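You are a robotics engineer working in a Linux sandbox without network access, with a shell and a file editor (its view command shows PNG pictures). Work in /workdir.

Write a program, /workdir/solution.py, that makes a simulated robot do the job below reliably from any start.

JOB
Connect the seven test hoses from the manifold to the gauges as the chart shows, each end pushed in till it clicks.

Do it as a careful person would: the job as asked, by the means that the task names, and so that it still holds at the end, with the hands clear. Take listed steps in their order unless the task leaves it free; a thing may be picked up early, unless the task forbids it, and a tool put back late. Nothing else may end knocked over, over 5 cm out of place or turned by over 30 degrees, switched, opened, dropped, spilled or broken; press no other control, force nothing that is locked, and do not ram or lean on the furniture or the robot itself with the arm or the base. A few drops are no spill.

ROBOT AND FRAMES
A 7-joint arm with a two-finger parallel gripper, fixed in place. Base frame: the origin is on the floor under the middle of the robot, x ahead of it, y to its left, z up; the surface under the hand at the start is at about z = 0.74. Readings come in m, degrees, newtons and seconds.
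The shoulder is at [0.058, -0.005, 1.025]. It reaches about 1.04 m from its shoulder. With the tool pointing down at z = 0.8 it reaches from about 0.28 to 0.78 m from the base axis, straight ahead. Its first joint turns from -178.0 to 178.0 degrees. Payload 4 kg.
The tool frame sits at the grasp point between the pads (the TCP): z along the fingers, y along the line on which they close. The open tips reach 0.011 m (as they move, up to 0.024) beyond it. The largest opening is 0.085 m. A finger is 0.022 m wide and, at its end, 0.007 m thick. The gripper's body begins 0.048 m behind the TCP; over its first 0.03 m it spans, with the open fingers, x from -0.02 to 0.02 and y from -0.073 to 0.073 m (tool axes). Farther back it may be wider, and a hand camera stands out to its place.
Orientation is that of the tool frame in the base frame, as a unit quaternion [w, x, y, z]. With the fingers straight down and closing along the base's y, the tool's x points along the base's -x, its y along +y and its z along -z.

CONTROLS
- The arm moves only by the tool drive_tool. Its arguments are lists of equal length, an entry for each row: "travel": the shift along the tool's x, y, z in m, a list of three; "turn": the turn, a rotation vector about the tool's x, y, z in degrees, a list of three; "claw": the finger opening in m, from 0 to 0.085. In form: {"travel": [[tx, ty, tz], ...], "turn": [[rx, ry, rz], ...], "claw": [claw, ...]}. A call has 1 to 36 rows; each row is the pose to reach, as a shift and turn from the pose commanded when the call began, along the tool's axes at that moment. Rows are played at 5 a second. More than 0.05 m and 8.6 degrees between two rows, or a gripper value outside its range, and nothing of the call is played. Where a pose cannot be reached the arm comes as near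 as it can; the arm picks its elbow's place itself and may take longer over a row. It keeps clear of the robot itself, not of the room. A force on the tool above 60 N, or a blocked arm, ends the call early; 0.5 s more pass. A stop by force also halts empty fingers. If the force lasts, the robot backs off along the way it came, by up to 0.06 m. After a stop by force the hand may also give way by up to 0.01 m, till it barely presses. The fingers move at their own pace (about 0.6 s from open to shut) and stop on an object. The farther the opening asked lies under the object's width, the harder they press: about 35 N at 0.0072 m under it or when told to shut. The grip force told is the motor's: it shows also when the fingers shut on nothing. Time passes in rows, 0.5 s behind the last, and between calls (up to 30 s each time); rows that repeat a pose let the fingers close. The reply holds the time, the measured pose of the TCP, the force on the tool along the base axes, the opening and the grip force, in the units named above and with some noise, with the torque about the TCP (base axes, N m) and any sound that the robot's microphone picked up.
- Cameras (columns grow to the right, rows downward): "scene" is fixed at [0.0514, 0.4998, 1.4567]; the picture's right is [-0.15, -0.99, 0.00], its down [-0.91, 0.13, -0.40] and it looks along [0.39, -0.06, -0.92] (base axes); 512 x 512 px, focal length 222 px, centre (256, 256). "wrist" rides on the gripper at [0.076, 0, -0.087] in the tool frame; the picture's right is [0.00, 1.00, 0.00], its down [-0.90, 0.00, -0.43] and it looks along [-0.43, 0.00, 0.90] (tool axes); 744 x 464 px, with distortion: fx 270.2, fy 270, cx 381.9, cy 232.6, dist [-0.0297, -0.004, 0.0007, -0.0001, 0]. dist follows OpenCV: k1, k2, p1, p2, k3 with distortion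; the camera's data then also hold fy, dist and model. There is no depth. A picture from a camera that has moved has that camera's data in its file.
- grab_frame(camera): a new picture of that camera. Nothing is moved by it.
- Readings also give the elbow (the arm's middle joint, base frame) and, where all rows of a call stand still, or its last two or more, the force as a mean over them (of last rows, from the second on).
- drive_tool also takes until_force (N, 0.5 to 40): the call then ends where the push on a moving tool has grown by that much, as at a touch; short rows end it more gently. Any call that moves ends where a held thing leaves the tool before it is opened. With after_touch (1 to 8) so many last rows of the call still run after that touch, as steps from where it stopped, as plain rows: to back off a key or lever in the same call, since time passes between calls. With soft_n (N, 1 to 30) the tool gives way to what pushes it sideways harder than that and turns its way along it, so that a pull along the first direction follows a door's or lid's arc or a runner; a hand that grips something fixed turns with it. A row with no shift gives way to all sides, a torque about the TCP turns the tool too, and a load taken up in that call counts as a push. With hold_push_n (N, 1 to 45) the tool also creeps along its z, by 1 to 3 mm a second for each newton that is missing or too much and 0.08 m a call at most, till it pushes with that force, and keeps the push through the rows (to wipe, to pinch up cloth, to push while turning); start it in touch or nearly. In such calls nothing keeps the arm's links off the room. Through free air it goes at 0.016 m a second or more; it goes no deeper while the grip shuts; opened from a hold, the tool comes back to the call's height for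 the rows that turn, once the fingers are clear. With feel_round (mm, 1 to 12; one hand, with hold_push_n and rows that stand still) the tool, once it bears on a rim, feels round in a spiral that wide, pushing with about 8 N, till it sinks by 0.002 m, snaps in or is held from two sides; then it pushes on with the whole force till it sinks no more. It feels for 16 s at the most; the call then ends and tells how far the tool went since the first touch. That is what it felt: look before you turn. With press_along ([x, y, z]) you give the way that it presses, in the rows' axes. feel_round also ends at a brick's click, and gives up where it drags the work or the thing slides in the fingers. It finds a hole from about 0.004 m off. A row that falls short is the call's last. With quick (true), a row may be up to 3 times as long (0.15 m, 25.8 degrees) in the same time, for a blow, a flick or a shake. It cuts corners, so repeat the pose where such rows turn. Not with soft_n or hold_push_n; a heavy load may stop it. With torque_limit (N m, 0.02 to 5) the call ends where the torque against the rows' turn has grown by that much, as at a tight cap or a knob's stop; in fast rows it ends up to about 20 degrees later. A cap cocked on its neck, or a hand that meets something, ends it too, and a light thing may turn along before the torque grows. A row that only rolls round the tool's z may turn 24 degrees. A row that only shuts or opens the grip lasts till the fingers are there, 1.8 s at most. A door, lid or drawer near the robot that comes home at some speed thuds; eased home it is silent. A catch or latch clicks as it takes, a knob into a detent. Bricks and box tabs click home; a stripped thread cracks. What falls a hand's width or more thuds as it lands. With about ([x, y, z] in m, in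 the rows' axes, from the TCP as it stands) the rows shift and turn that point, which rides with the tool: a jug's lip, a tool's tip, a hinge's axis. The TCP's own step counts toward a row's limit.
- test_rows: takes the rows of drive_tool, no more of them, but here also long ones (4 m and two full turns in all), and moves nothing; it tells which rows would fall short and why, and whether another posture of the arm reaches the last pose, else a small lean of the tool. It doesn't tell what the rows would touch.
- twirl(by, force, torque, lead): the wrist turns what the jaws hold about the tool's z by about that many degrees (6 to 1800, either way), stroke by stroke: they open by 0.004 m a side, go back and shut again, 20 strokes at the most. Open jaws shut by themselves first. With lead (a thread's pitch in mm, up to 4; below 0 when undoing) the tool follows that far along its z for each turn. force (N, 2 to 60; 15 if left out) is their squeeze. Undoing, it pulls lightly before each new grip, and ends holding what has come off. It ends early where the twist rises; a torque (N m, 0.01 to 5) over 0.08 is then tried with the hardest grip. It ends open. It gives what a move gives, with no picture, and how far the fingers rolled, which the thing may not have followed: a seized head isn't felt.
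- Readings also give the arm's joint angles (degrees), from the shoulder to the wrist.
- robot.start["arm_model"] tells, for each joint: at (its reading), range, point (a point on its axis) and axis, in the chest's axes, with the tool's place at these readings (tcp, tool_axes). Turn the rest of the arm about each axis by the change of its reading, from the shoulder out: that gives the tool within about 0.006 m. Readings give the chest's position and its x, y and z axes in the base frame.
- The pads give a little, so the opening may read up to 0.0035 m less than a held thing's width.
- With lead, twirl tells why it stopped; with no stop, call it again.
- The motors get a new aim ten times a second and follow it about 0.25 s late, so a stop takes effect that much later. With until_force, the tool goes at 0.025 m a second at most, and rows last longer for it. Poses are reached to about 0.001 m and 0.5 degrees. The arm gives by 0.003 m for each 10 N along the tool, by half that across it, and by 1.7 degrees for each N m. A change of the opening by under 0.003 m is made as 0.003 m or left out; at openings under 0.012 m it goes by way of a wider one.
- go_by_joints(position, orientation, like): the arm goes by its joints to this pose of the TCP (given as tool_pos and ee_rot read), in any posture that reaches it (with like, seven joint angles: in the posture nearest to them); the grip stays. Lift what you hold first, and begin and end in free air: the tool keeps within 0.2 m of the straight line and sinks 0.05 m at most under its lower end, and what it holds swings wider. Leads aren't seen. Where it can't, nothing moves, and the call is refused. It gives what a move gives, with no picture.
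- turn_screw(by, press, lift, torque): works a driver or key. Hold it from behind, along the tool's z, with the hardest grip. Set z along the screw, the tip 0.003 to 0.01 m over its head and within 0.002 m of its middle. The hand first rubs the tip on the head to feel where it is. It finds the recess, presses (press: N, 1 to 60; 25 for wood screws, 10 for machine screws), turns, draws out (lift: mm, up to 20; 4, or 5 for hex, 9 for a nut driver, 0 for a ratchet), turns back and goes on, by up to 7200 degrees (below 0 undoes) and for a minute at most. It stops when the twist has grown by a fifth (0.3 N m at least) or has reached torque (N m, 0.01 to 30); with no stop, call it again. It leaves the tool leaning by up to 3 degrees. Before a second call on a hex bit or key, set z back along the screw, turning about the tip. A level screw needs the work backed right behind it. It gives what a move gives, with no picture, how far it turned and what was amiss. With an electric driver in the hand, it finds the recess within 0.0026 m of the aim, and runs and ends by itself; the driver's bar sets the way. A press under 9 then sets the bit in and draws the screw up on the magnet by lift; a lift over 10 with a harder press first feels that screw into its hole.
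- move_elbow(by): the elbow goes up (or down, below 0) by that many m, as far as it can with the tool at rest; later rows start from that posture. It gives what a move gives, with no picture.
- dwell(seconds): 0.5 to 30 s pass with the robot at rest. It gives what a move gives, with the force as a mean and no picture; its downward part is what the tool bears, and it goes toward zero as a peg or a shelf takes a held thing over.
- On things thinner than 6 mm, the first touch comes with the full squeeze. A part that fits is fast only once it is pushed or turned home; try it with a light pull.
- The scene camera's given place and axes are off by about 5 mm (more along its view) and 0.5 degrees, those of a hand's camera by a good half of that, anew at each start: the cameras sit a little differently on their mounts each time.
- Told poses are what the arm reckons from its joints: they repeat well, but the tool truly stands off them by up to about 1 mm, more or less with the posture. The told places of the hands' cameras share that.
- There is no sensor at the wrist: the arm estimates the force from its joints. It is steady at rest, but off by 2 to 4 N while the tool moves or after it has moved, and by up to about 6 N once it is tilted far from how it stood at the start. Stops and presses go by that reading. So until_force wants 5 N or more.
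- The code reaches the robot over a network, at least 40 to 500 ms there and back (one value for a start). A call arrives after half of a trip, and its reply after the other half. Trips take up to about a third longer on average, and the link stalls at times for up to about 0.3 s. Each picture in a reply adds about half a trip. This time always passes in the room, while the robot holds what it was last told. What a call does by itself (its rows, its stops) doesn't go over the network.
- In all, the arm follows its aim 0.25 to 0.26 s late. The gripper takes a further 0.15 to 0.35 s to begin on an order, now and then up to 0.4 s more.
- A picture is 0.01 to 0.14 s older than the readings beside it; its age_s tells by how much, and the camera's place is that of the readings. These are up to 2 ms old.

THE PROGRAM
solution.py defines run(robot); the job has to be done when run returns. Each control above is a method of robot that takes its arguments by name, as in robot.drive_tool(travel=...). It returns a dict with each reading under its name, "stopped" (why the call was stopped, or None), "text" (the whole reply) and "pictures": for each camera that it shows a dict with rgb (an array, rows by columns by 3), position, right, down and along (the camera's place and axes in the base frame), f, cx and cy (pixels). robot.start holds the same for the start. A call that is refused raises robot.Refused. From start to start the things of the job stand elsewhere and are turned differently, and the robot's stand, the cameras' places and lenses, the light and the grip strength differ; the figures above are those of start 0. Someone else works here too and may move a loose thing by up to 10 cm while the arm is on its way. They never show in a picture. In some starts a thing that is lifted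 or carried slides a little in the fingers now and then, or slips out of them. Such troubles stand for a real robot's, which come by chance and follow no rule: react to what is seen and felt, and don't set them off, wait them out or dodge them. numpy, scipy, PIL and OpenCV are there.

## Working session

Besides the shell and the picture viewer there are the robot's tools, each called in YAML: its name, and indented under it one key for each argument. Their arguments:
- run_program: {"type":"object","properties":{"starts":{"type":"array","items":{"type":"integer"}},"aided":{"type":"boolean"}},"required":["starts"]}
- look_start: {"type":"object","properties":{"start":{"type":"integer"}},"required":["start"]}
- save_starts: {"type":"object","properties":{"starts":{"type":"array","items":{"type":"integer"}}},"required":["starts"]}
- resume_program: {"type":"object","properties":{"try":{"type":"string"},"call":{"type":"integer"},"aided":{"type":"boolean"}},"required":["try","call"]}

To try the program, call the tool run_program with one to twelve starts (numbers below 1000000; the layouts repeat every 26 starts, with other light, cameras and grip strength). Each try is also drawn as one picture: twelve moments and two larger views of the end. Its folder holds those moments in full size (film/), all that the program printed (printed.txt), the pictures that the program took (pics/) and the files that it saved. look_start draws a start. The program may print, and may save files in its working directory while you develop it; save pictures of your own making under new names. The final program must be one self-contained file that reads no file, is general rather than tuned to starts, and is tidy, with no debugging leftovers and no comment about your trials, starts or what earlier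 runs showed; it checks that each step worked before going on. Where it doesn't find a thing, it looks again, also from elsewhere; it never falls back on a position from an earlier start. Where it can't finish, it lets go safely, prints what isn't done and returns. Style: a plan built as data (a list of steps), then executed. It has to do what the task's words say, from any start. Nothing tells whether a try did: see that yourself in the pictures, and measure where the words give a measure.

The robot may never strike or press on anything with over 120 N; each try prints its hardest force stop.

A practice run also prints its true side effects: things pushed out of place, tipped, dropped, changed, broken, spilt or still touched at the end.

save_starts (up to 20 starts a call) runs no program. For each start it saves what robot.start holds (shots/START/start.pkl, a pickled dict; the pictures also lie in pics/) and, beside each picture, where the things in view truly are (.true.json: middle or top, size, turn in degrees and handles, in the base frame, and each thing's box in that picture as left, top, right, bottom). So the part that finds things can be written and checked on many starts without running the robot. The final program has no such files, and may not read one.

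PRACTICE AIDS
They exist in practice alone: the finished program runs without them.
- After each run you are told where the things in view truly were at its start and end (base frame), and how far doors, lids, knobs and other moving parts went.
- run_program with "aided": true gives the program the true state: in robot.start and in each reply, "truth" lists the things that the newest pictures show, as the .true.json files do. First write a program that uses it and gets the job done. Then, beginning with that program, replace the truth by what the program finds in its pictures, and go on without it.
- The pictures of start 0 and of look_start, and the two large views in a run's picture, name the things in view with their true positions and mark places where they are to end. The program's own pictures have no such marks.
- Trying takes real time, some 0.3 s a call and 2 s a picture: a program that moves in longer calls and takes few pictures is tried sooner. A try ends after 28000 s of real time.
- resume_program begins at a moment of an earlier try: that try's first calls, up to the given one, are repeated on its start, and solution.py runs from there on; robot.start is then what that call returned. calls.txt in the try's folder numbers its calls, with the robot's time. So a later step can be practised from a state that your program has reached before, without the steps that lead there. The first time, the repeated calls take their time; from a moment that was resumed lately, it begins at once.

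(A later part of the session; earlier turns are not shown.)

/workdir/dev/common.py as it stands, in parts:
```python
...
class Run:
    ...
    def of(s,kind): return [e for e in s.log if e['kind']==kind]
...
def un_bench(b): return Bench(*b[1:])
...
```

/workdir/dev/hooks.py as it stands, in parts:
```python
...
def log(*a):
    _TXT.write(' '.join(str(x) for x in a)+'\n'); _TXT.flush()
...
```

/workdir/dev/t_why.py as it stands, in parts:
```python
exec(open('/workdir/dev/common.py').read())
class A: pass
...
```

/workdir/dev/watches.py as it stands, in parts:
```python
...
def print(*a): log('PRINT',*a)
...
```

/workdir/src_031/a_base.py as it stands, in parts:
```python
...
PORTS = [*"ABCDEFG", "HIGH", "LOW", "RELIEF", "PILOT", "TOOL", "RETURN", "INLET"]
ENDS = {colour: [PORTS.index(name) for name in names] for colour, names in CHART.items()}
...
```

run_program:
  starts: [0,2,5,8,11,12,14,17,18,20,21,22]
  aided: true

```text
start 0: the program ran to its end; ended at 2553 s after 1108 calls; force stops 0; side effects: none; picture: runs/032_start0/film.png
truly, at the start (base frame, m): red test hose middle [0.469, 0.242, 0.743]; red hose plug middle [0.378, 0.301, 0.747], turned 126.0 degrees; red hose plug middle [0.406, 0.33, 0.747], turned 141.0 degrees; blue test hose middle [0.013, 0.634, 0.743]; blue hose plug middle [0.079, 0.549, 0.747], turned 139.0 degrees; blue hose plug middle [0.106, 0.58, 0.747], turned 147.0 degrees; yellow test hose middle [0.691, 0.388, 0.743]; yellow hose plug middle [0.593, 0.433, 0.747], turned 148.0 degrees; yellow hose plug middle [0.616, 0.466, 0.747], turned 145.0 degrees; green test hose middle [0.14, 0.784, 0.744]; green hose plug middle [0.229, 0.724, 0.748], turned -22.0 degrees; green hose plug middle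 [0.248, 0.761, 0.747], turned 175.0 degrees; white test hose middle [0.533, 0.184, 0.745]; white hose plug middle [0.432, 0.217, 0.747], turned 90.0 degrees; white hose plug middle [0.448, 0.25, 0.748], turned -27.0 degrees; orange test hose middle [0.155, 0.73, 0.745]
truly, at the end (base frame, m): red test hose middle [0.357, 0.722, 0.804]; red hose plug middle [0.274, 0.769, 0.747], turned -46.0 degrees; red hose plug middle [0.384, 0.605, 0.797], turned -166.0 degrees; blue test hose middle [0.338, 0.577, 0.858]; blue hose plug middle [0.322, 0.668, 0.795], turned 125.0 degrees; blue hose plug middle [0.262, 0.545, 0.795], turned -167.0 degrees; yellow test hose middle [0.369, 0.552, 0.842]; yellow hose plug middle [0.293, 0.513, 0.795], turned 18.0 degrees; green test hose middle [0.386, 0.555, 0.85]; green hose plug middle [0.325, 0.481, 0.795], turned -164.0 degrees; green hose plug middle [0.353, 0.636, 0.795], turned -162.0 degrees; white test hose middle [0.398, 0.435, 0.784]; white hose plug middle [0.357, 0.448, 0.795], turned 118.0 degrees; white hose plug middle [0.308, 0.39, 0.756], turned -46.0 degrees; orange test hose middle [0.368, 0.507, 0.812]; orange hose plug middle [0.389, 0.417, 0.795], turned -124.0 degrees
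seated 12 t 2553.0 calls 1108

start 2: the program ran to its end; ended at 2993 s after 1255 calls; force stops 0; side effects: none; picture: runs/032_start2/film.png
truly, at the start (base frame, m): red test hose middle [0.421, -0.27, 0.745]; red hose plug middle [0.397, -0.164, 0.747], turned 63.0 degrees; red hose plug middle [0.438, -0.163, 0.748], turned -89.0 degrees; blue test hose middle [0.286, 0.357, 0.743]; blue hose plug middle [0.323, 0.256, 0.747], turned 123.0 degrees; blue hose plug middle [0.357, 0.276, 0.747], turned 131.0 degrees; yellow test hose middle [0.563, -0.288, 0.743]; yellow hose plug middle [0.573, -0.18, 0.747], turned 76.0 degrees; yellow hose plug middle [0.612, -0.192, 0.747], turned 75.0 degrees; green test hose middle [0.561, 0.375, 0.743]; green hose plug middle [0.597, 0.273, 0.747], turned 124.0 degrees; green hose plug middle [0.632, 0.293, 0.747], turned 119.0 degrees; white test hose middle [0.283, -0.265, 0.743]; white hose plug middle [0.296, -0.158, 0.747], turned 76.0 degrees; white hose plug middle [0.334, -0.17, 0.747], turned 69.0 degrees; orange test hose middle [0.48, 0.299, 0.743]
truly, at the end (base frame, m): red test hose middle [0.484, 0.176, 0.828]; red hose plug middle [0.55, 0.105, 0.795], turned 27.0 degrees; blue test hose middle [0.286, 0.357, 0.743]; yellow test hose middle [0.503, 0.082, 0.817]; yellow hose plug middle [0.42, 0.106, 0.795], turned -47.0 degrees; yellow hose plug middle [0.55, 0.015, 0.795], turned 180.0 degrees; green test hose middle [0.476, 0.258, 0.761]; green hose plug middle [0.419, 0.284, 0.749], turned 25.0 degrees; green hose plug middle [0.566, 0.319, 0.749], turned -8.0 degrees; white test hose middle [0.522, 0.001, 0.824]; white hose plug middle [0.55, -0.075, 0.795],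 turned 124.0 degrees; white hose plug middle [0.42, 0.014, 0.795], turned -57.0 degrees; orange test hose middle [0.503, 0.043, 0.869]; orange hose plug middle [0.42, -0.03, 0.796], turned -109.0 degrees; orange hose plug middle [0.55, 0.061, 0.795], turned -151.0 degrees; black test hose middle [0.496, -0.047, 0.806]
seated 10 t 2992.4 calls 1255

start 5: the program ran to its end; ended at 1541 s after 780 calls; force stops 0; side effects: none; picture: runs/032_start5/film.png
truly, at the start (base frame, m): red test hose middle [0.442, 0.085, 0.751]; red hose plug middle [0.358, 0.141, 0.749], turned 55.0 degrees; red hose plug middle [0.376, 0.17, 0.749], turned 33.0 degrees; blue test hose middle [0.057, 0.454, 0.743]; blue hose plug middle [0.154, 0.407, 0.747], turned 165.0 degrees; blue hose plug middle [0.165, 0.446, 0.747], turned 173.0 degrees; yellow test hose middle [0.757, 0.265, 0.743]; yellow hose plug middle [0.655, 0.301, 0.747], turned 153.0 degrees; yellow hose plug middle [0.675, 0.335, 0.747], turned 150.0 degrees; green test hose middle [0.222, 0.682, 0.743]; green hose plug middle [0.314, 0.626, 0.747], turned 163.0 degrees; green hose plug middle [0.328, 0.664, 0.747], turned 158.0 degrees; white test hose middle [0.532, 0.041, 0.744]; white hose plug middle [0.435, 0.087, 0.748], turned -15.0 degrees; orange test hose middle [0.165, 0.629, 0.743]; orange hose plug middle [0.237, 0.549, 0.747], turned 145.0 degrees
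truly, at the end (base frame, m): red test hose middle [0.301, 0.405, 0.827]; red hose plug middle [0.385, 0.463, 0.795], turned -89.0 degrees; red hose plug middle [0.23, 0.435, 0.795], turned 158.0 degrees; blue test hose middle [0.337, 0.441, 0.865]; blue hose plug middle [0.322, 0.527, 0.795], turned 103.0 degrees; blue hose plug middle [0.261, 0.402, 0.801], turned -138.0 degrees; yellow test hose middle [0.364, 0.397, 0.842]; yellow hose plug middle [0.293, 0.371, 0.795], turned -18.0 degrees; yellow hose plug middle [0.449, 0.4, 0.795], turned -167.0 degrees; green test hose middle [0.371, 0.405, 0.878]; green hose plug middle [0.325, 0.339, 0.795], turned -170.0 degrees; green hose plug middle [0.354, 0.495, 0.795], turned -33.0 degrees; white test hose middle [0.431, 0.374, 0.858]; white hose plug middle [0.513, 0.336, 0.795], turned 72.0 degrees; white hose plug middle [0.357, 0.308, 0.795], turned 65.0 degrees; orange test hose middle [0.366, 0.363, 0.852]
seated 14 t 1540.7 calls 780

start 8: the program ran to its end; ended at 2439 s after 1119 calls; force stops 0; side effects: none; picture: runs/032_start8/film.png
truly, at the start (base frame, m): red test hose middle [0.399, -0.19, 0.745]; red hose plug middle [0.434, -0.088, 0.747], turned 44.0 degrees; red hose plug middle [0.469, -0.108, 0.747], turned 74.0 degrees; blue test hose middle [0.475, 0.366, 0.743]; blue hose plug middle [0.421, 0.274, 0.747], turned 73.0 degrees; blue hose plug middle [0.456, 0.259, 0.747], turned 77.0 degrees; yellow test hose middle [0.811, -0.276, 0.743]; yellow hose plug middle [0.742, -0.192, 0.747], turned 122.0 degrees; yellow hose plug middle [0.777, -0.173, 0.747], turned 119.0 degrees; green test hose middle [0.648, 0.369, 0.743]; green hose plug middle [0.618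, 0.265, 0.747], turned 88.0 degrees; green hose plug middle [0.658, 0.261, 0.747], turned 83.0 degrees; white test hose middle [0.377, -0.275, 0.743]; white hose plug middle [0.409, -0.172, 0.747], turned 51.0 degrees; white hose plug middle [0.444, -0.19, 0.747], turned 50.0 degrees; orange test hose middle [0.538, 0.374, 0.745]
truly, at the end (base frame, m): red test hose middle [0.582, 0.126, 0.817]; red hose plug middle [0.65, 0.105, 0.795], turned 85.0 degrees; red hose plug middle [0.52, 0.195, 0.795], turned -57.0 degrees; blue test hose middle [0.609, 0.128, 0.844]; blue hose plug middle [0.65, 0.195, 0.795], turned 38.0 degrees; blue hose plug middle [0.52, 0.15, 0.795], turned -129.0 degrees; yellow test hose middle [0.541, 0.012, 0.848]; yellow hose plug middle [0.52, 0.105, 0.795], turned -10.0 degrees; yellow hose plug middle [0.465, -0.05, 0.76], turned -122.0 degrees; green test hose middle [0.626, 0.096, 0.834]; green hose plug middle [0.52, 0.06, 0.797], turned 154.0 degrees; green hose plug middle [0.65, 0.149, 0.795], turned 84.0 degrees; white test hose middle [0.622, 0.005, 0.848]; white hose plug middle [0.65, -0.075, 0.795], turned 53.0 degrees; white hose plug middle [0.52, 0.015, 0.795], turned -49.0 degrees; orange test hose middle [0.591, 0.005, 0.883]
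seated 13 t 2438.4 calls 1119

start 11: the program ran to its end; ended at 1808 s after 933 calls; force stops 0; side effects: none; picture: runs/032_start11/film.png
truly, at the start (base frame, m): red test hose middle [0.575, 0.229, 0.743]; red hose plug middle [0.476, 0.273, 0.747], turned 150.0 degrees; red hose plug middle [0.511, 0.293, 0.747], turned 95.0 degrees; blue test hose middle [0.152, 0.681, 0.743]; blue hose plug middle [0.19, 0.58, 0.747], turned 121.0 degrees; blue hose plug middle [0.224, 0.6, 0.747], turned 129.0 degrees; yellow test hose middle [0.83, 0.349, 0.743]; yellow hose plug middle [0.728, 0.386, 0.747], turned 153.0 degrees; yellow hose plug middle [0.749, 0.42, 0.747], turned 149.0 degrees; green test hose middle [0.24, 0.77, 0.745]; green hose plug middle [0.334, 0.716, 0.747], turned 72.0 degrees; green hose plug middle [0.344, 0.746, 0.747], turned 82.0 degrees; white test hose middle [0.602, 0.112, 0.743]; white hose plug middle [0.531, 0.193, 0.747], turned 125.0 degrees; white hose plug middle [0.565, 0.213, 0.747], turned 104.0 degrees; orange test hose middle [0.197, 0.723, 0.743]
truly, at the end (base frame, m): red test hose middle [0.421, 0.541, 0.822]; red hose plug middle [0.336, 0.541, 0.795], turned 1.0 degrees; red hose plug middle [0.491, 0.569, 0.795], turned 16.0 degrees; blue test hose middle [0.447, 0.543, 0.843]; blue hose plug middle [0.428, 0.633, 0.795], turned 100.0 degrees; blue hose plug middle [0.368, 0.509, 0.795], turned -154.0 degrees; yellow test hose middle [0.505, 0.489, 0.859]; yellow hose plug middle [0.555, 0.506, 0.795], turned -77.0 degrees; yellow hose plug middle [0.399, 0.478, 0.795], turned -105.0 degrees; green test hose middle [0.46, 0.503, 0.816]; green hose plug middle [0.432, 0.446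, 0.795], turned 176.0 degrees; green hose plug middle [0.459, 0.601, 0.795], turned 163.0 degrees; white test hose middle [0.543, 0.476, 0.858]; white hose plug middle [0.619, 0.442, 0.795], turned 105.0 degrees; white hose plug middle [0.463, 0.414, 0.795], turned 4.0 degrees; orange test hose middle [0.487, 0.491, 0.817]
seated 14 t 1807.8 calls 933

start 12: the program ran to its end; ended at 2294 s after 1048 calls; force stops 0; side effects: none; picture: runs/032_start12/film.png
truly, at the start (base frame, m): red test hose middle [0.687, 0.182, 0.743]; red hose plug middle [0.604, 0.252, 0.747], turned 126.0 degrees; red hose plug middle [0.635, 0.277, 0.747], turned 120.0 degrees; blue test hose middle [0.331, 0.595, 0.743]; blue hose plug middle [0.415, 0.532, 0.747], turned 162.0 degrees; blue hose plug middle [0.429, 0.552, 0.747], turned 156.0 degrees; yellow test hose middle [0.687, 0.312, 0.749]; yellow hose plug middle [0.602, 0.382, 0.747], turned 78.0 degrees; green test hose middle [0.341, 0.737, 0.745]; green hose plug middle [0.399, 0.654, 0.748], turned -65.0 degrees; green hose plug middle [0.425, 0.671, 0.747], turned -13.0 degrees; white test hose middle [0.582, 0.092, 0.743]; white hose plug middle [0.511, 0.172, 0.747], turned 123.0 degrees; white hose plug middle [0.545, 0.193, 0.747], turned 116.0 degrees; orange test hose middle [0.237, 0.662, 0.744]; orange hose plug middle [0.318, 0.588, 0.748], turned -34.0 degrees
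truly, at the end (base frame, m): red test hose middle [0.436, 0.559, 0.837]; red hose plug middle [0.371, 0.506, 0.795], turned 177.0 degrees; red hose plug middle [0.527, 0.534, 0.797], turned -167.0 degrees; blue test hose middle [0.43, 0.523, 0.876]; blue hose plug middle [0.464, 0.597, 0.795], turned 14.0 degrees; blue hose plug middle [0.403, 0.474, 0.795], turned -176.0 degrees; yellow test hose middle [0.527, 0.425, 0.831]; yellow hose plug middle [0.59, 0.47, 0.795], turned 113.0 degrees; yellow hose plug middle [0.436, 0.442, 0.797], turned -84.0 degrees; green test hose middle [0.491, 0.47, 0.829]; green hose plug middle [0.495, 0.566, 0.795], turned -24.0 degrees; green hose plug middle [0.467, 0.41, 0.795], turned 12.0 degrees; white test hose middle [0.553, 0.422, 0.834]; white hose plug middle [0.498, 0.378, 0.795], turned 81.0 degrees; white hose plug middle [0.654, 0.407, 0.795], turned 93.0 degrees; orange test hose middle [0.525, 0.431, 0.82]
seated 14 t 2293.8 calls 1048

start 14: the program ran to its end; ended at 2434 s after 1279 calls; force stops 0; side effects: none; picture: runs/032_start14/film.png
truly, at the start (base frame, m): red test hose middle [0.612, 0.074, 0.743]; red hose plug middle [0.548, 0.162, 0.747], turned 119.0 degrees; red hose plug middle [0.585, 0.177, 0.747], turned 119.0 degrees; blue test hose middle [0.092, 0.524, 0.743]; blue hose plug middle [0.158, 0.439, 0.747], turned 139.0 degrees; blue hose plug middle [0.184, 0.469, 0.747], turned 146.0 degrees; yellow test hose middle [0.81, 0.201, 0.743]; yellow hose plug middle [0.717, 0.255, 0.747], turned 143.0 degrees; yellow hose plug middle [0.743, 0.285, 0.747], turned 139.0 degrees; green test hose middle [0.257, 0.693, 0.743]; green hose plug middle [0.289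, 0.589, 0.747], turned 121.0 degrees; green hose plug middle [0.324, 0.608, 0.747], turned 116.0 degrees; white test hose middle [0.592, -0.019, 0.743]; white hose plug middle [0.508, 0.047, 0.747], turned 129.0 degrees; white hose plug middle [0.537, 0.074, 0.747], turned 128.0 degrees; orange test hose middle [0.172, 0.482, 0.745]
truly, at the end (base frame, m): red test hose middle [0.349, 0.462, 0.831]; red hose plug middle [0.3, 0.435, 0.795], turned 12.0 degrees; red hose plug middle [0.456, 0.463, 0.795], turned 107.0 degrees; blue test hose middle [0.413, 0.449, 0.835]; blue hose plug middle [0.392, 0.527, 0.795], turned 52.0 degrees; blue hose plug middle [0.332, 0.404, 0.795], turned -96.0 degrees; yellow test hose middle [0.36, 0.308, 0.831]; yellow hose plug middle [0.389, 0.266, 0.758], turned 98.0 degrees; yellow hose plug middle [0.364, 0.372, 0.795], turned -142.0 degrees; green test hose middle [0.4, 0.393, 0.832]; green hose plug middle [0.396, 0.34, 0.795], turned 173.0 degrees; green hose plug middle [0.424, 0.495, 0.795], turned 97.0 degrees; white test hose middle [0.486, 0.342, 0.813]; white hose plug middle [0.428, 0.308, 0.795], turned 92.0 degrees; orange test hose middle [0.519, 0.346, 0.851]; orange hose plug middle [0.46, 0.276, 0.795], turned -114.0 degrees
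seated 13 t 2433.7 calls 1279

start 17: the program ran to its end; ended at 2310 s after 1132 calls; force stops 0; side effects: none; picture: runs/032_start17/film.png
truly, at the start (base frame, m): red test hose middle [0.023, -0.476, 0.743]; red hose plug middle [0.13, -0.49, 0.747], turned -45.0 degrees; red hose plug middle [0.118, -0.528, 0.747], turned -26.0 degrees; blue test hose middle [0.72, -0.476, 0.743]; blue hose plug middle [0.642, -0.401, 0.747], turned -33.0 degrees; blue hose plug middle [0.62, -0.435, 0.747], turned -25.0 degrees; yellow test hose middle [0.043, -0.671, 0.743]; yellow hose plug middle [0.15, -0.681, 0.748], turned -15.0 degrees; yellow hose plug middle [0.139, -0.719, 0.747], turned -15.0 degrees; green test hose middle [0.682, -0.711, 0.743]; green hose plug middle [0.576, -0.731, 0.747], turned 25.0 degrees; green hose plug middle [0.591, -0.768, 0.747], turned 20.0 degrees; white test hose middle [0.122, -0.453, 0.748]; white hose plug middle [0.221, -0.416, 0.747], turned -3.0 degrees; white hose plug middle [0.229, -0.455, 0.747], turned 11.0 degrees; orange test hose middle [0.605, -0.544, 0.743]
truly, at the end (base frame, m): red test hose middle [0.401, -0.539, 0.816]; red hose plug middle [0.354, -0.421, 0.754], turned -70.0 degrees; red hose plug middle [0.495, -0.521, 0.795], turned -154.0 degrees; blue test hose middle [0.415, -0.598, 0.849]; blue hose plug middle [0.495, -0.65, 0.795], turned 68.0 degrees; blue hose plug middle [0.45, -0.52, 0.795], turned -32.0 degrees; yellow test hose middle [0.361, -0.615, 0.817]; yellow hose plug middle [0.405, -0.521, 0.795], turned -107.0 degrees; yellow hose plug middle [0.315, -0.65, 0.795], turned 120.0 degrees; green test hose middle [0.682, -0.711, 0.743]; green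 hose plug middle [0.576, -0.731, 0.747], turned 25.0 degrees; green hose plug middle [0.591, -0.768, 0.747], turned 20.0 degrees; white test hose middle [0.304, -0.582, 0.817]; white hose plug middle [0.314, -0.52, 0.796], turned -113.0 degrees; white hose plug middle [0.225, -0.65, 0.795], turned -122.0 degrees; orange test hose middle [0.28, -0.609, 0.857]
seated 11 t 2309.3 calls 1132

start 18: the program ran to its end; ended at 2457 s after 1144 calls; force stops 0; side effects: th red hose a on the floor; th red hose b on the floor; picture: runs/032_start18/film.png
truly, at the start (base frame, m): red test hose middle [0.689, 0.128, 0.745]; red hose plug middle [0.597, 0.184, 0.747], turned -150.0 degrees; red hose plug middle [0.62, 0.212, 0.747], turned -154.0 degrees; blue test hose middle [0.152, 0.566, 0.743]; blue hose plug middle [0.187, 0.465, 0.747], turned 120.0 degrees; blue hose plug middle [0.222, 0.485, 0.747], turned 128.0 degrees; yellow test hose middle [0.751, 0.258, 0.743]; yellow hose plug middle [0.677, 0.337, 0.747], turned 124.0 degrees; yellow hose plug middle [0.711, 0.358, 0.747], turned 124.0 degrees; green test hose middle [0.232, 0.752, 0.743]; green hose plug middle [0.27, 0.651, 0.747], turned 93.0 degrees; green hose plug middle [0.304, 0.671, 0.747], turned 120.0 degrees; white test hose middle [0.551, 0.063, 0.743]; white hose plug middle [0.483, 0.147, 0.747], turned 123.0 degrees; white hose plug middle [0.518, 0.166, 0.747], turned 115.0 degrees; orange test hose middle [0.258, 0.618, 0.743]
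truly, at the end (base frame, m): blue test hose middle [0.152, 0.566, 0.743]; blue hose plug middle [0.187, 0.465, 0.747], turned -121.0 degrees; yellow test hose middle [0.479, 0.446, 0.878]; yellow hose plug middle [0.4, 0.407, 0.795], turned -22.0 degrees; yellow hose plug middle [0.555, 0.435, 0.795], turned -31.0 degrees; green test hose middle [0.491, 0.45, 0.817]; green hose plug middle [0.46, 0.53, 0.795], turned 110.0 degrees; green hose plug middle [0.431, 0.375, 0.795], turned -86.0 degrees; white test hose middle [0.548, 0.315, 0.848]; white hose plug middle [0.463, 0.343, 0.795], turned -21.0 degrees; white hose plug middle [0.619, 0.371, 0.795], turned 141.0 degrees; orange test hose middle [0.494, 0.426, 0.82]; orange hose plug middle [0.523, 0.467, 0.795], turned 16.0 degrees; orange hose plug middle [0.495, 0.312, 0.795], turned -95.0 degrees; black test hose middle [0.517, 0.357, 0.824]; black hose plug middle [0.527, 0.279, 0.795], turned -151.0 degrees
seated 10 t 2457.0 calls 1144

start 20: the program ran to its end; ended at 1526 s after 796 calls; force stops 0; side effects: none; picture: runs/032_start20/film.png
truly, at the start (base frame, m): red test hose middle [0.407, -0.342, 0.743]; red hose plug middle [0.399, -0.234, 0.747], turned 80.0 degrees; red hose plug middle [0.438, -0.238, 0.747], turned 74.0 degrees; blue test hose middle [0.352, 0.201, 0.743]; blue hose plug middle [0.333, 0.095, 0.747], turned 90.0 degrees; blue hose plug middle [0.373, 0.095, 0.747], turned 98.0 degrees; yellow test hose middle [0.581, -0.379, 0.743]; yellow hose plug middle [0.584, -0.271, 0.747], turned 81.0 degrees; yellow hose plug middle [0.623, -0.28, 0.747], turned 78.0 degrees; green test hose middle [0.61, 0.299, 0.743]; green hose plug middle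 [0.545, 0.213, 0.747], turned 67.0 degrees; green hose plug middle [0.581, 0.195, 0.747], turned 62.0 degrees; white test hose middle [0.268, -0.284, 0.743]; white hose plug middle [0.299, -0.182, 0.747], turned 62.0 degrees; white hose plug middle [0.335, -0.2, 0.747], turned 27.0 degrees; orange test hose middle [0.492, 0.293, 0.743]
truly, at the end (base frame, m): red test hose middle [0.527, 0.065, 0.822]; red hose plug middle [0.42, 0.095, 0.795], turned -57.0 degrees; red hose plug middle [0.55, 0.004, 0.795], turned 114.0 degrees; blue test hose middle [0.504, 0.039, 0.868]; blue hose plug middle [0.42, 0.05, 0.795], turned -100.0 degrees; blue hose plug middle [0.55, 0.095, 0.795], turned -152.0 degrees; yellow test hose middle [0.46, -0.086, 0.846]; yellow hose plug middle [0.42, 0.006, 0.798], turned -78.0 degrees; yellow hose plug middle [0.55, -0.085, 0.795], turned -162.0 degrees; green test hose middle [0.516, -0.026, 0.85]; green hose plug middle [0.42, -0.04, 0.795], turned -132.0 degrees; green hose plug middle [0.55, 0.05, 0.795], turned -135.0 degrees; white test hose middle [0.518, -0.101, 0.819]; white hose plug middle [0.55, -0.175, 0.795], turned 123.0 degrees; white hose plug middle [0.421, -0.085, 0.795], turned -73.0 degrees; orange test hose middle [0.515, -0.124, 0.862]
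seated 14 t 1525.3 calls 796

start 21: the program ran to its end; ended at 2353 s after 1119 calls; force stops 0; side effects: none; picture: runs/032_start21/film.png
truly, at the start (base frame, m): red test hose middle [0.416, 0.224, 0.745]; red hose plug middle [0.322, 0.271, 0.747], turned -152.0 degrees; red hose plug middle [0.343, 0.309, 0.747], turned -170.0 degrees; blue test hose middle [0.05, 0.556, 0.743]; blue hose plug middle [0.132, 0.487, 0.747], turned 151.0 degrees; blue hose plug middle [0.152, 0.521, 0.747], turned 159.0 degrees; yellow test hose middle [0.683, 0.358, 0.743]; yellow hose plug middle [0.581, 0.393, 0.747], turned 153.0 degrees; yellow hose plug middle [0.601, 0.428, 0.747], turned 150.0 degrees; green test hose middle [0.209, 0.783, 0.743]; green hose plug middle [0.215, 0.675, 0.747], turned 107.0 degrees; green hose plug middle [0.253, 0.684, 0.747], turned 102.0 degrees; white test hose middle [0.473, 0.18, 0.743]; white hose plug middle [0.396, 0.252, 0.747], turned 54.0 degrees; white hose plug middle [0.423, 0.277, 0.747], turned 109.0 degrees; orange test hose middle [0.068, 0.68, 0.743]
truly, at the end (base frame, m): red test hose middle [0.298, 0.513, 0.843]; red hose plug middle [0.35, 0.569, 0.795], turned -54.0 degrees; blue test hose middle [0.304, 0.556, 0.857]; blue hose plug middle [0.226, 0.509, 0.795], turned -134.0 degrees; blue hose plug middle [0.287, 0.633, 0.795], turned -82.0 degrees; yellow test hose middle [0.359, 0.448, 0.832]; yellow hose plug middle [0.258, 0.477, 0.795], turned 33.0 degrees; yellow hose plug middle [0.414, 0.506, 0.795], turned -45.0 degrees; green test hose middle [0.285, 0.522, 0.824]; green hose plug middle [0.29, 0.446, 0.795], turned -144.0 degrees; green hose plug middle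 [0.319, 0.601, 0.795], turned 134.0 degrees; white test hose middle [0.403, 0.401, 0.885]; white hose plug middle [0.322, 0.414, 0.797], turned 17.0 degrees; white hose plug middle [0.477, 0.442, 0.795], turned -138.0 degrees; orange test hose middle [0.41, 0.434, 0.854]; orange hose plug middle [0.382, 0.537, 0.795], turned 88.0 degrees
seated 14 t 2352.6 calls 1119

start 22: the program ran to its end; ended at 2336 s after 1208 calls; force stops 0; side effects: none; picture: runs/032_start22/film.png
truly, at the start (base frame, m): red test hose middle [0.475, 0.201, 0.746]; red hose plug middle [0.37, 0.211, 0.747], turned 173.0 degrees; red hose plug middle [0.379, 0.25, 0.747], turned -177.0 degrees; blue test hose middle [0.062, 0.545, 0.743]; blue hose plug middle [0.15, 0.482, 0.747], turned 156.0 degrees; blue hose plug middle [0.166, 0.519, 0.747], turned 163.0 degrees; yellow test hose middle [0.722, 0.239, 0.743]; yellow hose plug middle [0.639, 0.307, 0.747], turned 133.0 degrees; yellow hose plug middle [0.669, 0.333, 0.747], turned 130.0 degrees; green test hose middle [0.177, 0.795, 0.743]; green hose plug middle [0.239, 0.707, 0.747], turned 139.0 degrees; green hose plug middle [0.267, 0.736, 0.747], turned 135.0 degrees; white test hose middle [0.534, 0.102, 0.743]; white hose plug middle [0.441, 0.156, 0.747], turned 144.0 degrees; white hose plug middle [0.467, 0.187, 0.747], turned 142.0 degrees; orange test hose middle [0.105, 0.693, 0.743]
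truly, at the end (base frame, m): red test hose middle [0.287, 0.489, 0.81]; red hose plug middle [0.229, 0.506, 0.795], turned -2.0 degrees; red hose plug middle [0.385, 0.534, 0.796], turned 166.0 degrees; blue test hose middle [0.261, 0.531, 0.847]; blue hose plug middle [0.322, 0.598, 0.795], turned 34.0 degrees; blue hose plug middle [0.262, 0.474, 0.795], turned 98.0 degrees; yellow test hose middle [0.398, 0.41, 0.83]; yellow hose plug middle [0.294, 0.442, 0.795], turned -1.0 degrees; yellow hose plug middle [0.449, 0.471, 0.795], turned -73.0 degrees; green test hose middle [0.39, 0.469, 0.848]; green hose plug middle [0.354, 0.566, 0.795], turned 92.0 degrees; green hose plug middle [0.325, 0.41, 0.795], turned -164.0 degrees; white test hose middle [0.44, 0.442, 0.843]; white hose plug middle [0.357, 0.379, 0.795], turned -19.0 degrees; orange test hose middle [0.401, 0.453, 0.832]; orange hose plug middle [0.389, 0.347, 0.795], turned 149.0 degrees
seated 14 t 2336.0 calls 1208
```

```bash
cd /workdir; cp -r src src_032; for d in runs/032_*; do echo "## $d"; awk '/^=====/{c=$2} /^[0-9]+ /{c=$1} /^PRINT/{print c, $0} /^![0-9]/ && !/snap/ {print substr($0,1,12), substr($0,index($0," o ")+1)}' $d/log.txt | sed 's/PRINT plug in //; s/ hose//g; s/ of the//g' | cut -c1-125; done
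```

```text
## runs/032_start0
90 both ends white: the fingers did not get hold white
139 both ends white: the white cannot be taken
!159 go_by_j !159 go_by_joints REFUSED it found no way there; nothing moved (-16.6 37.8 171.5) [ 78.  45. -14.  98.  81.  66.
158 both ends white: the arm found no way to a pose
234 both ends white: the white cannot be taken
261 both ends white: the arm was stopped on its way
280 both ends white: the white cannot be taken
564 one end orange: no plug orange can be taken
!846 go_by 1 o 0.0317 4.9 the arm was blocked; the commanded pose is now the measured one  ('like', [85, 64, -22, 37, 17, 82,
!847 go_by 1 o 0.0301 0.0 the arm was blocked; the commanded pose is now the measured one ['heard: pop'] 
855 one end blue: the fingers came down on something
1001 both ends white: the fingers did not get hold white
1020 both ends white: the white cannot be taken
1040 both ends white: the free end white was not found
1054 both ends white: the fingers did not get hold white
1082 both ends white: the fingers did not get hold white
!1106 go_by_ !1106 go_by_joints REFUSED it found no way there; nothing moved (66.6 -6.3 217.9) [ 44.  33.   0.  81. -19.  67.
1105 both ends white: the arm found no way to a pose
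## runs/032_start11
105 both ends red: the fingers did not get hold red
!359 go_by 7 o 0.0 29.6 the held thing left the tool; the commanded pose is now the measured one  ('like', [55, 52, 0, 52, -1
358 both ends orange: the arm was stopped on its way
453 one end yellow: the fingers did not get hold yellow
511 one end yellow: no plug yellow can be taken
!639 go_by 1 o 0.0 28.8 the held thing left the tool; the commanded pose is now the measured one  ('like', [9, 60, 0, 37, -42
638 one end black: the arm was stopped on its way
!789 go_by_j !789 go_by_joints REFUSED it found no way there; nothing moved (152.6 -188.6 143.6) [  6.  21.  -2. 131. -68.  3
## runs/032_start12
177 one end black: the fingers did not get hold black
!609 go_by 1 o 0.0305 0.1  ['heard: pop'] 
!878 drive 1 o 0.0297 0.0  ['out of reach, approached as far as the arm can: row 2 (row 2: joint 4 at its end (1 is at the sh
877 both ends red: the hand was stopped or fell short
!880 drive 1 o 0.0297 0.1  ['out of reach, approached as far as the arm can: row 2 (row 2: joint 4 at its end (1 is at the sh
!932 go_by 2 o 0.0243 0.0 the held thing left the tool; the commanded pose is now the measured one ['heard: thud'] ('like', [
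952 both ends red: no plug red can be taken
## runs/032_start14
!43 go_by 11 o 0.0 30.1 the held thing left the tool; the commanded pose is now the measured one  ('like', [7, 47, 0, 57, 2, 
42 one end white: the arm was stopped on its way
204 both ends black: the fingers did not get hold black
293 one end yellow: the fingers did not get hold yellow
419 both ends yellow: the plug did not find port TOOL
487 both ends yellow: the plug did not stay in port TOOL
!538 go_by 1 o 0.0021 0.7 the held thing left the tool; the commanded pose is now the measured one ['heard: pop'] 
537 both ends yellow: a plug was pulled out of its port
!547 go_by 1 o 0.03 0.0  ['heard: thud'] 
561 both ends yellow: the fingers did not get hold yellow
577 both ends yellow: there is no place to lay a down
588 both ends yellow: the fingers did not get hold yellow
854 both ends red: the plug did not find port RELIEF
1051 both ends green: the plug did not find port LOW
!1163 go_by  o 0.0 30.5 the held thing left the tool; the commanded pose is now the measured one  ('like', [59, 48, 0, 58, -8
1162 both ends blue: the arm was stopped on its way
## runs/032_start17
123 both ends white: the fingers did not get hold white
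180 both ends white: the fingers came down on something
!414 go_by 8 o 0.0 24.4 the held thing left the tool; the commanded pose is now the measured one  
413 both ends yellow: the arm was stopped on its way
494 one end orange: the fingers came down on something
504 one end orange: the fingers came down on something
669 both ends orange: no plug orange can be taken
729 both ends orange: no plug orange can be taken
742 both ends orange: the arm was stopped on its way
!873 go_by_j !873 go_by_joints REFUSED it found no way there; nothing moved (9.3 -85.9 187.8) [ -36.   52.    0.   65.   36. 
872 both ends red: the arm found no way to a pose
!875 go_by_j !875 go_by_joints REFUSED it found no way there; nothing moved (9.9 -86.1 187.8) [ -36.   52.    0.   65.   37. 
!888 go_by_j !888 go_by_joints REFUSED it found no way there; nothing moved (-0.2 -85.1 186.5) [ -34.   50.    0.   68.   38.
887 both ends red: the arm found no way to a pose
!890 go_by_j !890 go_by_joints REFUSED it found no way there; nothing moved (25.5 -123.8 186.5) [ -36.   51.    0.   67.   32
!909 go_by_j !909 go_by_joints REFUSED it found no way there; nothing moved (15.2 -13.0 218.9) [-63.  26.  -0.  95.  -6.  35.
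908 both ends red: the arm found no way to a pose
!923 go_by_j !923 go_by_joints REFUSED it found no way there; nothing moved (33.1 -129.2 186.8) [ -36.   50.    0.   68.   31
922 both ends red: the arm found no way to a pose
!925 go_by_j !925 go_by_joints REFUSED it found no way there; nothing moved (5.7 -109.1 186.8) [ -33.   49.    0.   71.   37.
!938 go_by_j !938 go_by_joints REFUSED it found no way there; nothing moved (17.1 -127.0 186.5) [ -36.   53.    0.   62.   30
937 both ends red: the arm found no way to a pose
!940 go_by_j !940 go_by_joints REFUSED it found no way there; nothing moved (7.5 -112.3 186.5) [ -33.   49.    0.   70.   36.
!953 go_by_j !953 go_by_joints REFUSED it found no way there; nothing moved (-9.8 -11.0 205.1) [-64.  28.  -1.  96. -18.  30.
952 both ends red: the arm found no way to a pose
960 one end green: the green cannot be taken
966 one end green: the green cannot be taken
972 one end green: the green cannot be taken
978 one end green: the green cannot be taken
984 one end green: the green cannot be taken
990 both ends green: the green cannot be taken
996 both ends green: the green cannot be taken
1002 both ends green: the green cannot be taken
1008 both ends green: the green cannot be taken
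1014 both ends green: the green cannot be taken
1020 both ends green: the green cannot be taken
## runs/032_start18
101 one end red: the plug did not find port A
!193 go_by 4 o 0.0041 5.8  ['heard: pop'] 
192 both ends red: a plug was pulled out of its port
!228 go_by 5 o 0.024 0.1  ['heard: thud, thud'] 
263 both ends red: the red was not found
301 both ends red: the red was not found
339 both ends red: the red was not found
377 both ends red: the red was not found
415 both ends red: the red was not found
!579 go_by_j !579 go_by_joints REFUSED it found no way there; nothing moved (9.6 -38.9 154.6) [70. 42.  0. 95. 49. 68. 42.]
578 both ends orange: the arm found no way to a pose
936 one end white: the plug did not find port E
## runs/032_start2
!130 go_by 3 o 0.0 28.4 the held thing left the tool; the commanded pose is now the measured one  ('like', [-50, 31, 0, 104, 
129 one end black: the arm was stopped on its way
486 both ends orange: no plug orange can be taken
544 both ends orange: no plug orange can be taken
!676 go_by 1 o 0.0 28.9 the held thing left the tool; the commanded pose is now the measured one  ('like', [30, 25, 0, 109, 1
675 both ends red: the arm was stopped on its way
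!842 go_by_j !842 go_by_joints REFUSED it found no way there; nothing moved (112.8 -308.6 220.6) [-45.  -7.  -0. 136.   1.  7
!843 drive 1 o 0.03 0.1  ["out of reach, approached as far as the arm can: row 17 (row 17: the arm would meet the robot's bod
!844 go_by_j !844 go_by_joints REFUSED it found no way there; nothing moved (104.0 -271.6 218.9) [-38. -20.  -0. 139.  -3.  6
!845 drive 1 o 0.03 0.1  ["out of reach, approached as far as the arm can: row 1 (row 1: the arm would meet the robot's body;
908 both ends green: no plug green can be taken
!922 go_by 2 o 0.0172 36.2  ['heard: pop'] 
921 both ends green: a plug was pulled out of its port
1057 both ends green: the fingers did not get hold green
!1094 go_by_ !1094 go_by_joints REFUSED it found no way there; nothing moved (86.2 -139.6 280.2) [-20. -13.  -0. 124. -10.  6
!1122 go_by  o 0.0148 35.9  ['heard: pop'] 
1121 both ends green: a plug was pulled out of its port
1217 both ends green: the plug did not find port D
1253 both ends green: the fingers did not get hold green
## runs/032_start20
!331 go_by_j !331 go_by_joints REFUSED it found no way there; nothing moved (-24.1 -169.8 245.7) [-34. -18.  -1. 135. -20.  6
345 both ends yellow: no plug yellow can be taken
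!609 go_by_j !609 go_by_joints REFUSED it found no way there; nothing moved (-142.3 -119.6 322.0) [-42. -14.  -0. 138. -51.  
## runs/032_start21
537 both ends white: the fingers did not get hold white
!577 go_by 1 o 0.024 0.0  ['heard: thud'] 
590 both ends white: the free end white was not found
609 both ends white: the white cannot be taken
630 both ends white: the free end white was not found
653 both ends white: the free end white was not found
676 both ends white: the free end white was not found
912 both ends white: the free end white was not found
935 both ends white: the free end white was not found
957 both ends white: the white cannot be taken
979 both ends white: the white cannot be taken
1005 both ends white: the fingers did not get hold white
1033 both ends white: the arm was stopped on its way
## runs/032_start22
!299 go_by 5 o 0.0304 0.1  ['heard: thud'] 
!310 go_by 6 o 0.0173 35.9  ['heard: pop'] 
309 both ends orange: a plug was pulled out of its port
404 both ends orange: the plug did not find port F
943 one end blue: the plug did not click in port B
1039 one end blue: the plug did not find port B
## runs/032_start5
577 both ends green: the green plug is no longer where it was
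## runs/032_start8
155 one end yellow: the yellow was not found
177 one end yellow: the yellow was not found
199 one end yellow: the yellow was not found
221 one end yellow: the yellow was not found
243 one end yellow: the yellow was not found
265 both ends yellow: the yellow was not found
287 both ends yellow: the yellow was not found
309 both ends yellow: the yellow was not found
331 both ends yellow: the yellow was not found
353 both ends yellow: the yellow was not found
375 both ends yellow: the yellow was not found
547 both ends red: the fingers did not get hold red
575 both ends red: the fingers did not get hold red
!789 drive 1 o 0.0 30.0 stopped in row 2: the held thing left the tool; the commanded pose is now the measured one  
788 one end green: the hand was stopped or fell short
851 both ends green: the fingers did not get hold green
```

```bash
cd /workdir && cat > dev/t_line.py <<'E'
import sys,re,glob
for d in sorted(glob.glob(f'/workdir/runs/{sys.argv[1]}*')):
    out=[]; cur=None
    for l in open(d+'/log.txt'):
        if l.startswith('===== FAILED'): out[-1]+='X'
        elif l.startswith('====='):
            m=re.match(r'===== (\d+) t=(\d+) (.*)',l); w=m[3].split()
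            if w[0]=='clear': out.append('\n  %s %s@%s:'%(w[-2][:3].upper(),m[2],m[1]))
            elif w[0]=='plug': out.append(' |' if w[2]=='one' else ' ||%s'%m[1])
            else: out.append('\n  '+w[0]+w[-1])
        elif l.startswith('<'):
            w=l.split()
            if w[2]=='pick': out.append(' miss' if 'SETBACK' in l else (' p%d'%float(re.search(r'pitch (\S+)',l)[1]) if float(w[5])>0.01 else ' h'))
            elif w[2]=='resting_place' and 'SETBACK' not in l: out.append('L')
            elif w[2]=='combing_line': out.append('C')
            elif w[2]=='approach' and 'SETBACK' not in l: out.append('>%s/%s'%(w[4][:3],w[6])+(('(%s,%s)'%(w[8][1:],w[9])) if len(w)>8 else ''))
            elif w[2]=='locate' and 'SETBACK' in l: out.append(' lost')
        elif l.startswith('PRINT'): out.append('!')
        elif l.startswith('!') and 'pop' in l: out.append(' POP')
        elif l.startswith('!') and 'thud' in l: out.append(' THUD')
        elif l.startswith('!') and 'held thing left' in l: out.append(' SLIP')
    print(d.split('/')[-1],''.join(out).replace('\n  findbench','').replace('\n  findhoses',''))
E
python3 dev/t_line.py 032 | cut -c1-260
```

```text
032_start0 
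  WHI 80@33: | p33>E/-30(-154,-93) ||79 miss! hC! hC! hC hC! hC!!X
  BLA 730@282: | p34>G/-130(334,93) ||328 p33>RET/180
  YEL 896@367: | p79L p34>C/-120(146,-110) ||424 p44>TOO/-170
  ORA 1132@479: p90L | p89L p79L p90L p89L! p79L p44>F/-120(310,0) ||624 p44>PIL/-160
  RED 1585@666: | p33>A/-110(72,-75) ||707 p44>REL/-150
  GRE 1754@752: | p34>D/-120(199,-93) ||793 p44>LOW/-150
  BLU 1947@845: | POP miss! p54>B/-110(117,-75) ||915 p54L p45>HIG/-140
  drawback
  WHI 2229@974: | ||974 miss!! lost! miss! miss! hC!X
032_start11 
  RED 71@33: | p34>A/-140(56,-110) ||91 miss! p44>REL/-30
  GRE 323@159: | p90L p44>D/-140(191,-110) ||221 p33>LOW/-150
  ORA 506@261: | p79L p34>F/-40(-100,-110) ||318 hC p44>PIL/-10 SLIP! p45>PIL/-10
  YEL 791@402: | p89L p79L p79L miss! p80L p79L p69L p79L! hL p45>C/-120(155,-93) ||576 p45>TOO/-30
  BLA 1217@615: | p79L p45>G/-40(-64,-93) SLIP! p45>G/-40(-64,-93) ||685 p44>RET/-10
  WHI 1445@734: | p34>E/-130(245,-93) ||788 p44>INL/-30
  BLU 1621@828: | p69L p44>B/-110(117,-75) ||887 p55>HIG/-150
  drawback
032_start12 
  YEL 78@33: | p100L p44>C/-40(-244,-93) ||91 hC p55>TOO/-20
  BLA 406@168: | miss! p89L p44>G/-40(-64,-93) ||243 p44>RET/-20
  WHI 646@284: | p33>E/-50(-154,-93) ||331 p44>INL/-30
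  ORA 841@375: | p54>F/-60(-109,-93) ||421 p54L p55>PIL/-150
  RED 1061@483: hL | p45>A/-120(56,-110) ||556 p54>REL/-160
  GRE 1323@608: | POP p90L p44>D/-120(207,-75) ||675 p54>LOW/-160
  BLU 1595@738: | p33>B/-120(109,-93) ||789 p54>HIG/-150
  drawback
  RED 1864@870: | ||870 miss! p89L p90L p89L THUD p70L! hC p69L p69L p54>A/-170
  drawback
032_start14 
  WHI 71@33: | p34>E/-160(244,-93) SLIP! p33>E/-40(-146,-110) ||85 p45>INL/-30
  BLA 282@140: | p44>G/-40(-64,-93) ||182 miss! hC p45>RET/180
  YEL 562@282: | miss! p90L p45>C/-140(146,-110) ||349 p45>TOO/180!L p44>TOO/180! hC hC POP! THUD miss! h! miss!X
  ORA 1156@590: hL | p45>F/-70(-117,-75) ||668 p33>PIL/170
  RED 1420@728: p33L | p33>A/-120(56,-110) ||790 p34>REL/170!L p89L p34>REL/170
  GRE 1778@922: | p70L p45>D/-140(199,-93) ||980 p44>LOW/180!L p33>LOW/170
  BLU 2102@1102: | p45>B/-50(-297,-75) ||1145 p44>HIG/-170 SLIP! p45>HIG/-170
  drawback
  YEL 2294@1207: | p34>C/-130(154,-93)
032_start17 
  WHI 64@33: | p33>E/-120(236,-110) ||114 miss! hC hC miss! hC p44>INL/-30
  BLA 504@242: | p45>G/-110(342,76) ||288 p54>RET/-150
  YEL 698@358: | p34>C/-110(162,-75) ||404 p44>TOO/-150 SLIP! p44>TOO/-150
  ORA 934@486: | miss! miss! hL p33>F/-120(281,-110) ||609 p55L p55L p54L p54L! p69L p55L p54L p55L! hC! p54L p45>PIL/-140
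  RED 1638@816: | p33>A/-140(65,-93) ||862 p44L!L p45L!L hC! p45L!L p45L!L hC!X
  GRE 1990@955: |!!!!!X ||986!!!!!!X
  BLU 2103@1022: | p100L p45>B/-120(117,-75) ||1081 p33>HIG/-110
  drawback
032_start18 
  RED 88@33: | p45>A/-140(56,-110)!L p44>A/-140(65,-93) ||152 hC hC POP! hL THUD lost! lost! lost! lost! lost!X
  GRE 919@417: | p99L p34>D/-40(-199,-93) ||475 p44>LOW/-170
  ORA 1126@515: | p33>F/-50(-117,-76) ||555 hC! hC p34>PIL/-0
  YEL 1479@659: | p54>C/-140(146,-110) ||713 p54>TOO/-20
  BLA 1692@766: | p44>G/-70(342,76) ||811 p45>RET/-10
  WHI 1886@861: | p34>E/-160(236,-110)!L p44>E/-60(-154,-93) ||1065 p44>INL/-30
032_start2 
  WHI 83@33: | p44>E/-150(244,-93) ||73 p55>INL/-30
  BLA 283@120: | p44>G/-40(-55,-110) SLIP! p44>G/-40(-55,-110) ||172 p44>RET/-180
  YEL 520@229: hL | p33>C/-140(146,-110) ||292 p45>TOO/-180
  ORA 820@360: | hL p33>F/-50(-109,-93) ||429 p90L p90L p100L p89L! p99L p99L p100L p89L! hC hC p44>PIL/-180
  RED 1489@620: | p34>A/-130(72,-75) ||665 p55>REL/170 SLIP! p55>REL/-180
  GRE 1761@736: | p33>D/-160(207,-75) ||832 hC p100L p100L p99L! p34>LOW/170 POP!L hL p45>D/-130(191,-110) miss! hC p90L p55>LOW/-180 POP!L p34>D/-160(207,-75)!L miss!X
032_start20 
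  WHI 70@33: | p44>E/-160(244,-93) ||79 p45>INL/-30
  BLA 234@116: | p44>G/-50(-65,-93) ||162 p44>RET/180
  YEL 400@214: | p45>C/-160(145,-110) ||257 hC hC p100L p99L! p100L p99L p100L p33>TOO/170
  ORA 844@430: | p45>F/-60(-110,-93) ||468 p45>PIL/180
  RED 1008@516: | p33>A/-140(55,-110) ||557 p54>REL/170
  GRE 1150@594: | p54>D/-50(-207,-75) ||660 p70L p44>LOW/170
  BLU 1376@714: | p33>B/-10(-281,-110) ||755 p45>HIG/170
  drawback
032_start21 
  BLA 76@33: | p33>G/-140(315,126) ||95 p33>RET/170
  YEL 304@146: | p54L p44>C/-100(-244,93) ||209 p33>TOO/-180
  ORA 495@248: | p70L p45>F/-150(303,57) ||310 p45>PIL/-170
  RED 701@358: | p44>A/-80(-352,38) ||418 p45>REL/-160
  WHI 882@459: | p33>E/-120(244,-93) ||505 p90L miss! p55L p79L THUD lost!! lost! lost! lost!X
  GRE 1391@678: | p90L p45>D/-110(207,-75) ||735 p54L p55>LOW/-150
  BLU 1637@794: | p45>B/-90(-307,38) ||835 p44>HIG/-150
  drawback
  WHI 1828@892: | ||892 lost! lost!!! miss! hC!X
  drawback
  WHI 2201@1037: | ||1037 p90L p44>INL/-30
032_start22 
  BLA 74@33: | p34>G/-140(304,141) ||71 p45>RET/180
  YEL 242@114: | p45>C/-110(-235,110) ||166 p45>TOO/180
  ORA 426@217: | p69L p34>F/-140(231,168) ||274 hC THUD p33>PIL/180 POP!L p44>F/-130(246,156)!L hL p45>F/-130(270,126) p45>PIL/180
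  RED 1072@548: | p34>A/-130(55,-110) ||588 p45>REL/-170
  WHI 1256@640: | p34>E/-130(244,-93) ||689 p45>INL/-30
  GRE 1422@728: | p100L p34>D/-120(190,-110) ||785 p54>LOW/-160
  BLU 1619@827: | p44>B/-100(-280,110)!L p55>B/-100(-297,75)!L hL p54>B/-100(-297,75) ||1121 p90L p54>HIG/-160
032_start5 
  BLA 76@33: | p45>G/170(342,75) ||70 hC p33>RET/170
  YEL 295@135: | p89L p44>C/-140(145,-110) ||192 p44>TOO/180
  ORA 479@234: | p44>F/-150(270,126) ||279 p44>PIL/180
  RED 645@324: | p44>A/-130(55,-110) ||366 p45>REL/170
  WHI 807@408: | p54L p44>E/-130(244,-93) ||471 p44>INL/-30
  GRE 1022@516: | p45>D/-120(207,-75) ||558 miss! hC p54>LOW/-170
  BLU 1318@655: | p45>B/-100(-280,110) ||736 p33>HIG/180
  drawback
032_start8 
  BLA 90@33: | p33>G/170(304,141) ||85 p44>RET/-180
  YEL 299@135: | lost! lost! lost! lost! lost!X ||245 lost! lost! lost! lost! lost! lost!X
  ORA 782@377: | p34>F/-180(270,126) ||421 p99L p45>PIL/-180
  RED 1004@485: | p44>A/-140(64,-93) ||525 miss! miss! hC p45>REL/-180
  WHI 1503@699: | p33>E/-140(244,-93) ||739 p44>INL/-30
  GRE 1664@778: | p54 SLIP! p55>D/-140(199,-93) ||837 miss! hC hC p44>LOW/-180
  BLU 2079@952: | p45>B/-40(-289,-93) ||996 p44>HIG/-170
  drawback
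  YEL 2265@1039: | p89L p45>C/-110(162,-75)
```

```bash
cd /workdir && cat > dev/t_z.py <<'E'
exec(open('/workdir/dev/common.py').read())
for d in sorted(glob.glob(f'/workdir/runs/{sys.argv[1]}*')):
    R=Run(d.split('/')[-1]); s=R.of('state')[-1]['state']; b=un_bench(s['bench']); hist={}
    for e in R.of('move'):
        for n,c,t in e['truth']:
            if 'plug' in n:
                k=np.linalg.norm((b.ports-c)[:,:2],axis=1).argmin()
                if np.linalg.norm((b.ports[k]-c)[:2])<0.004 and c[2]<0.806 and k in ENDS[n.split()[0]]:
                    h=hist.setdefault(k,[])
                    z=round(c[2]*1000)-795
                    if not h or h[-1][1]!=z: h.append((e['call'],z))
    for k,h in hist.items():
        zs=[z for _,z in h]
        i=zs.index(min(zs))
        if max(zs[i:])>0: print(d.split('/')[-1],PORTS[k],' '.join('%d:%d'%x for x in h[max(0,i-1):][-14:]))
E
python3 dev/t_z.py 032
```

```text
032_start0 E 74:4 75:0 121:1 221:2 1082:1 1083:0
032_start0 RELIEF 745:4 748:0 846:1 847:2
032_start12 C 86:4 87:0 119:1 122:2
032_start12 A 550:5 552:0 1026:9 1027:8 1028:9 1029:8 1030:6 1031:5 1036:6 1039:5 1040:4 1041:0
032_start12 RELIEF 603:4 604:0 609:3 968:2
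032_start14 C 344:4 345:0 513:1 515:2 517:1 537:5 1262:10 1263:9 1265:8 1266:6 1274:5 1275:0
032_start14 TOOL 451:10
032_start17 E 96:5 110:0 199:1
032_start17 F 646:0 764:1
032_start18 A 135:5 148:0 176:1
032_start2 G 191:0 864:1
032_start2 C 281:5 288:0 361:1 761:0
032_start2 F 421:5 425:0 561:1
032_start2 D 867:3 1031:9 1032:10 1033:9 1034:7 1035:6 1036:7 1041:6 1042:4 1044:0 1075:1 1078:2 1177:10 1178:9
032_start20 C 250:4 253:0 285:1 309:2 311:1 312:2 314:1 317:2 402:3
032_start21 E 494:5 501:0 1034:2
032_start22 A 582:4 584:0 641:1 848:0
032_start22 RELIEF 635:4 636:0 641:1
032_start5 B 730:3 732:1 733:3 734:6
032_start8 D 832:4 833:0 881:1 883:2
```

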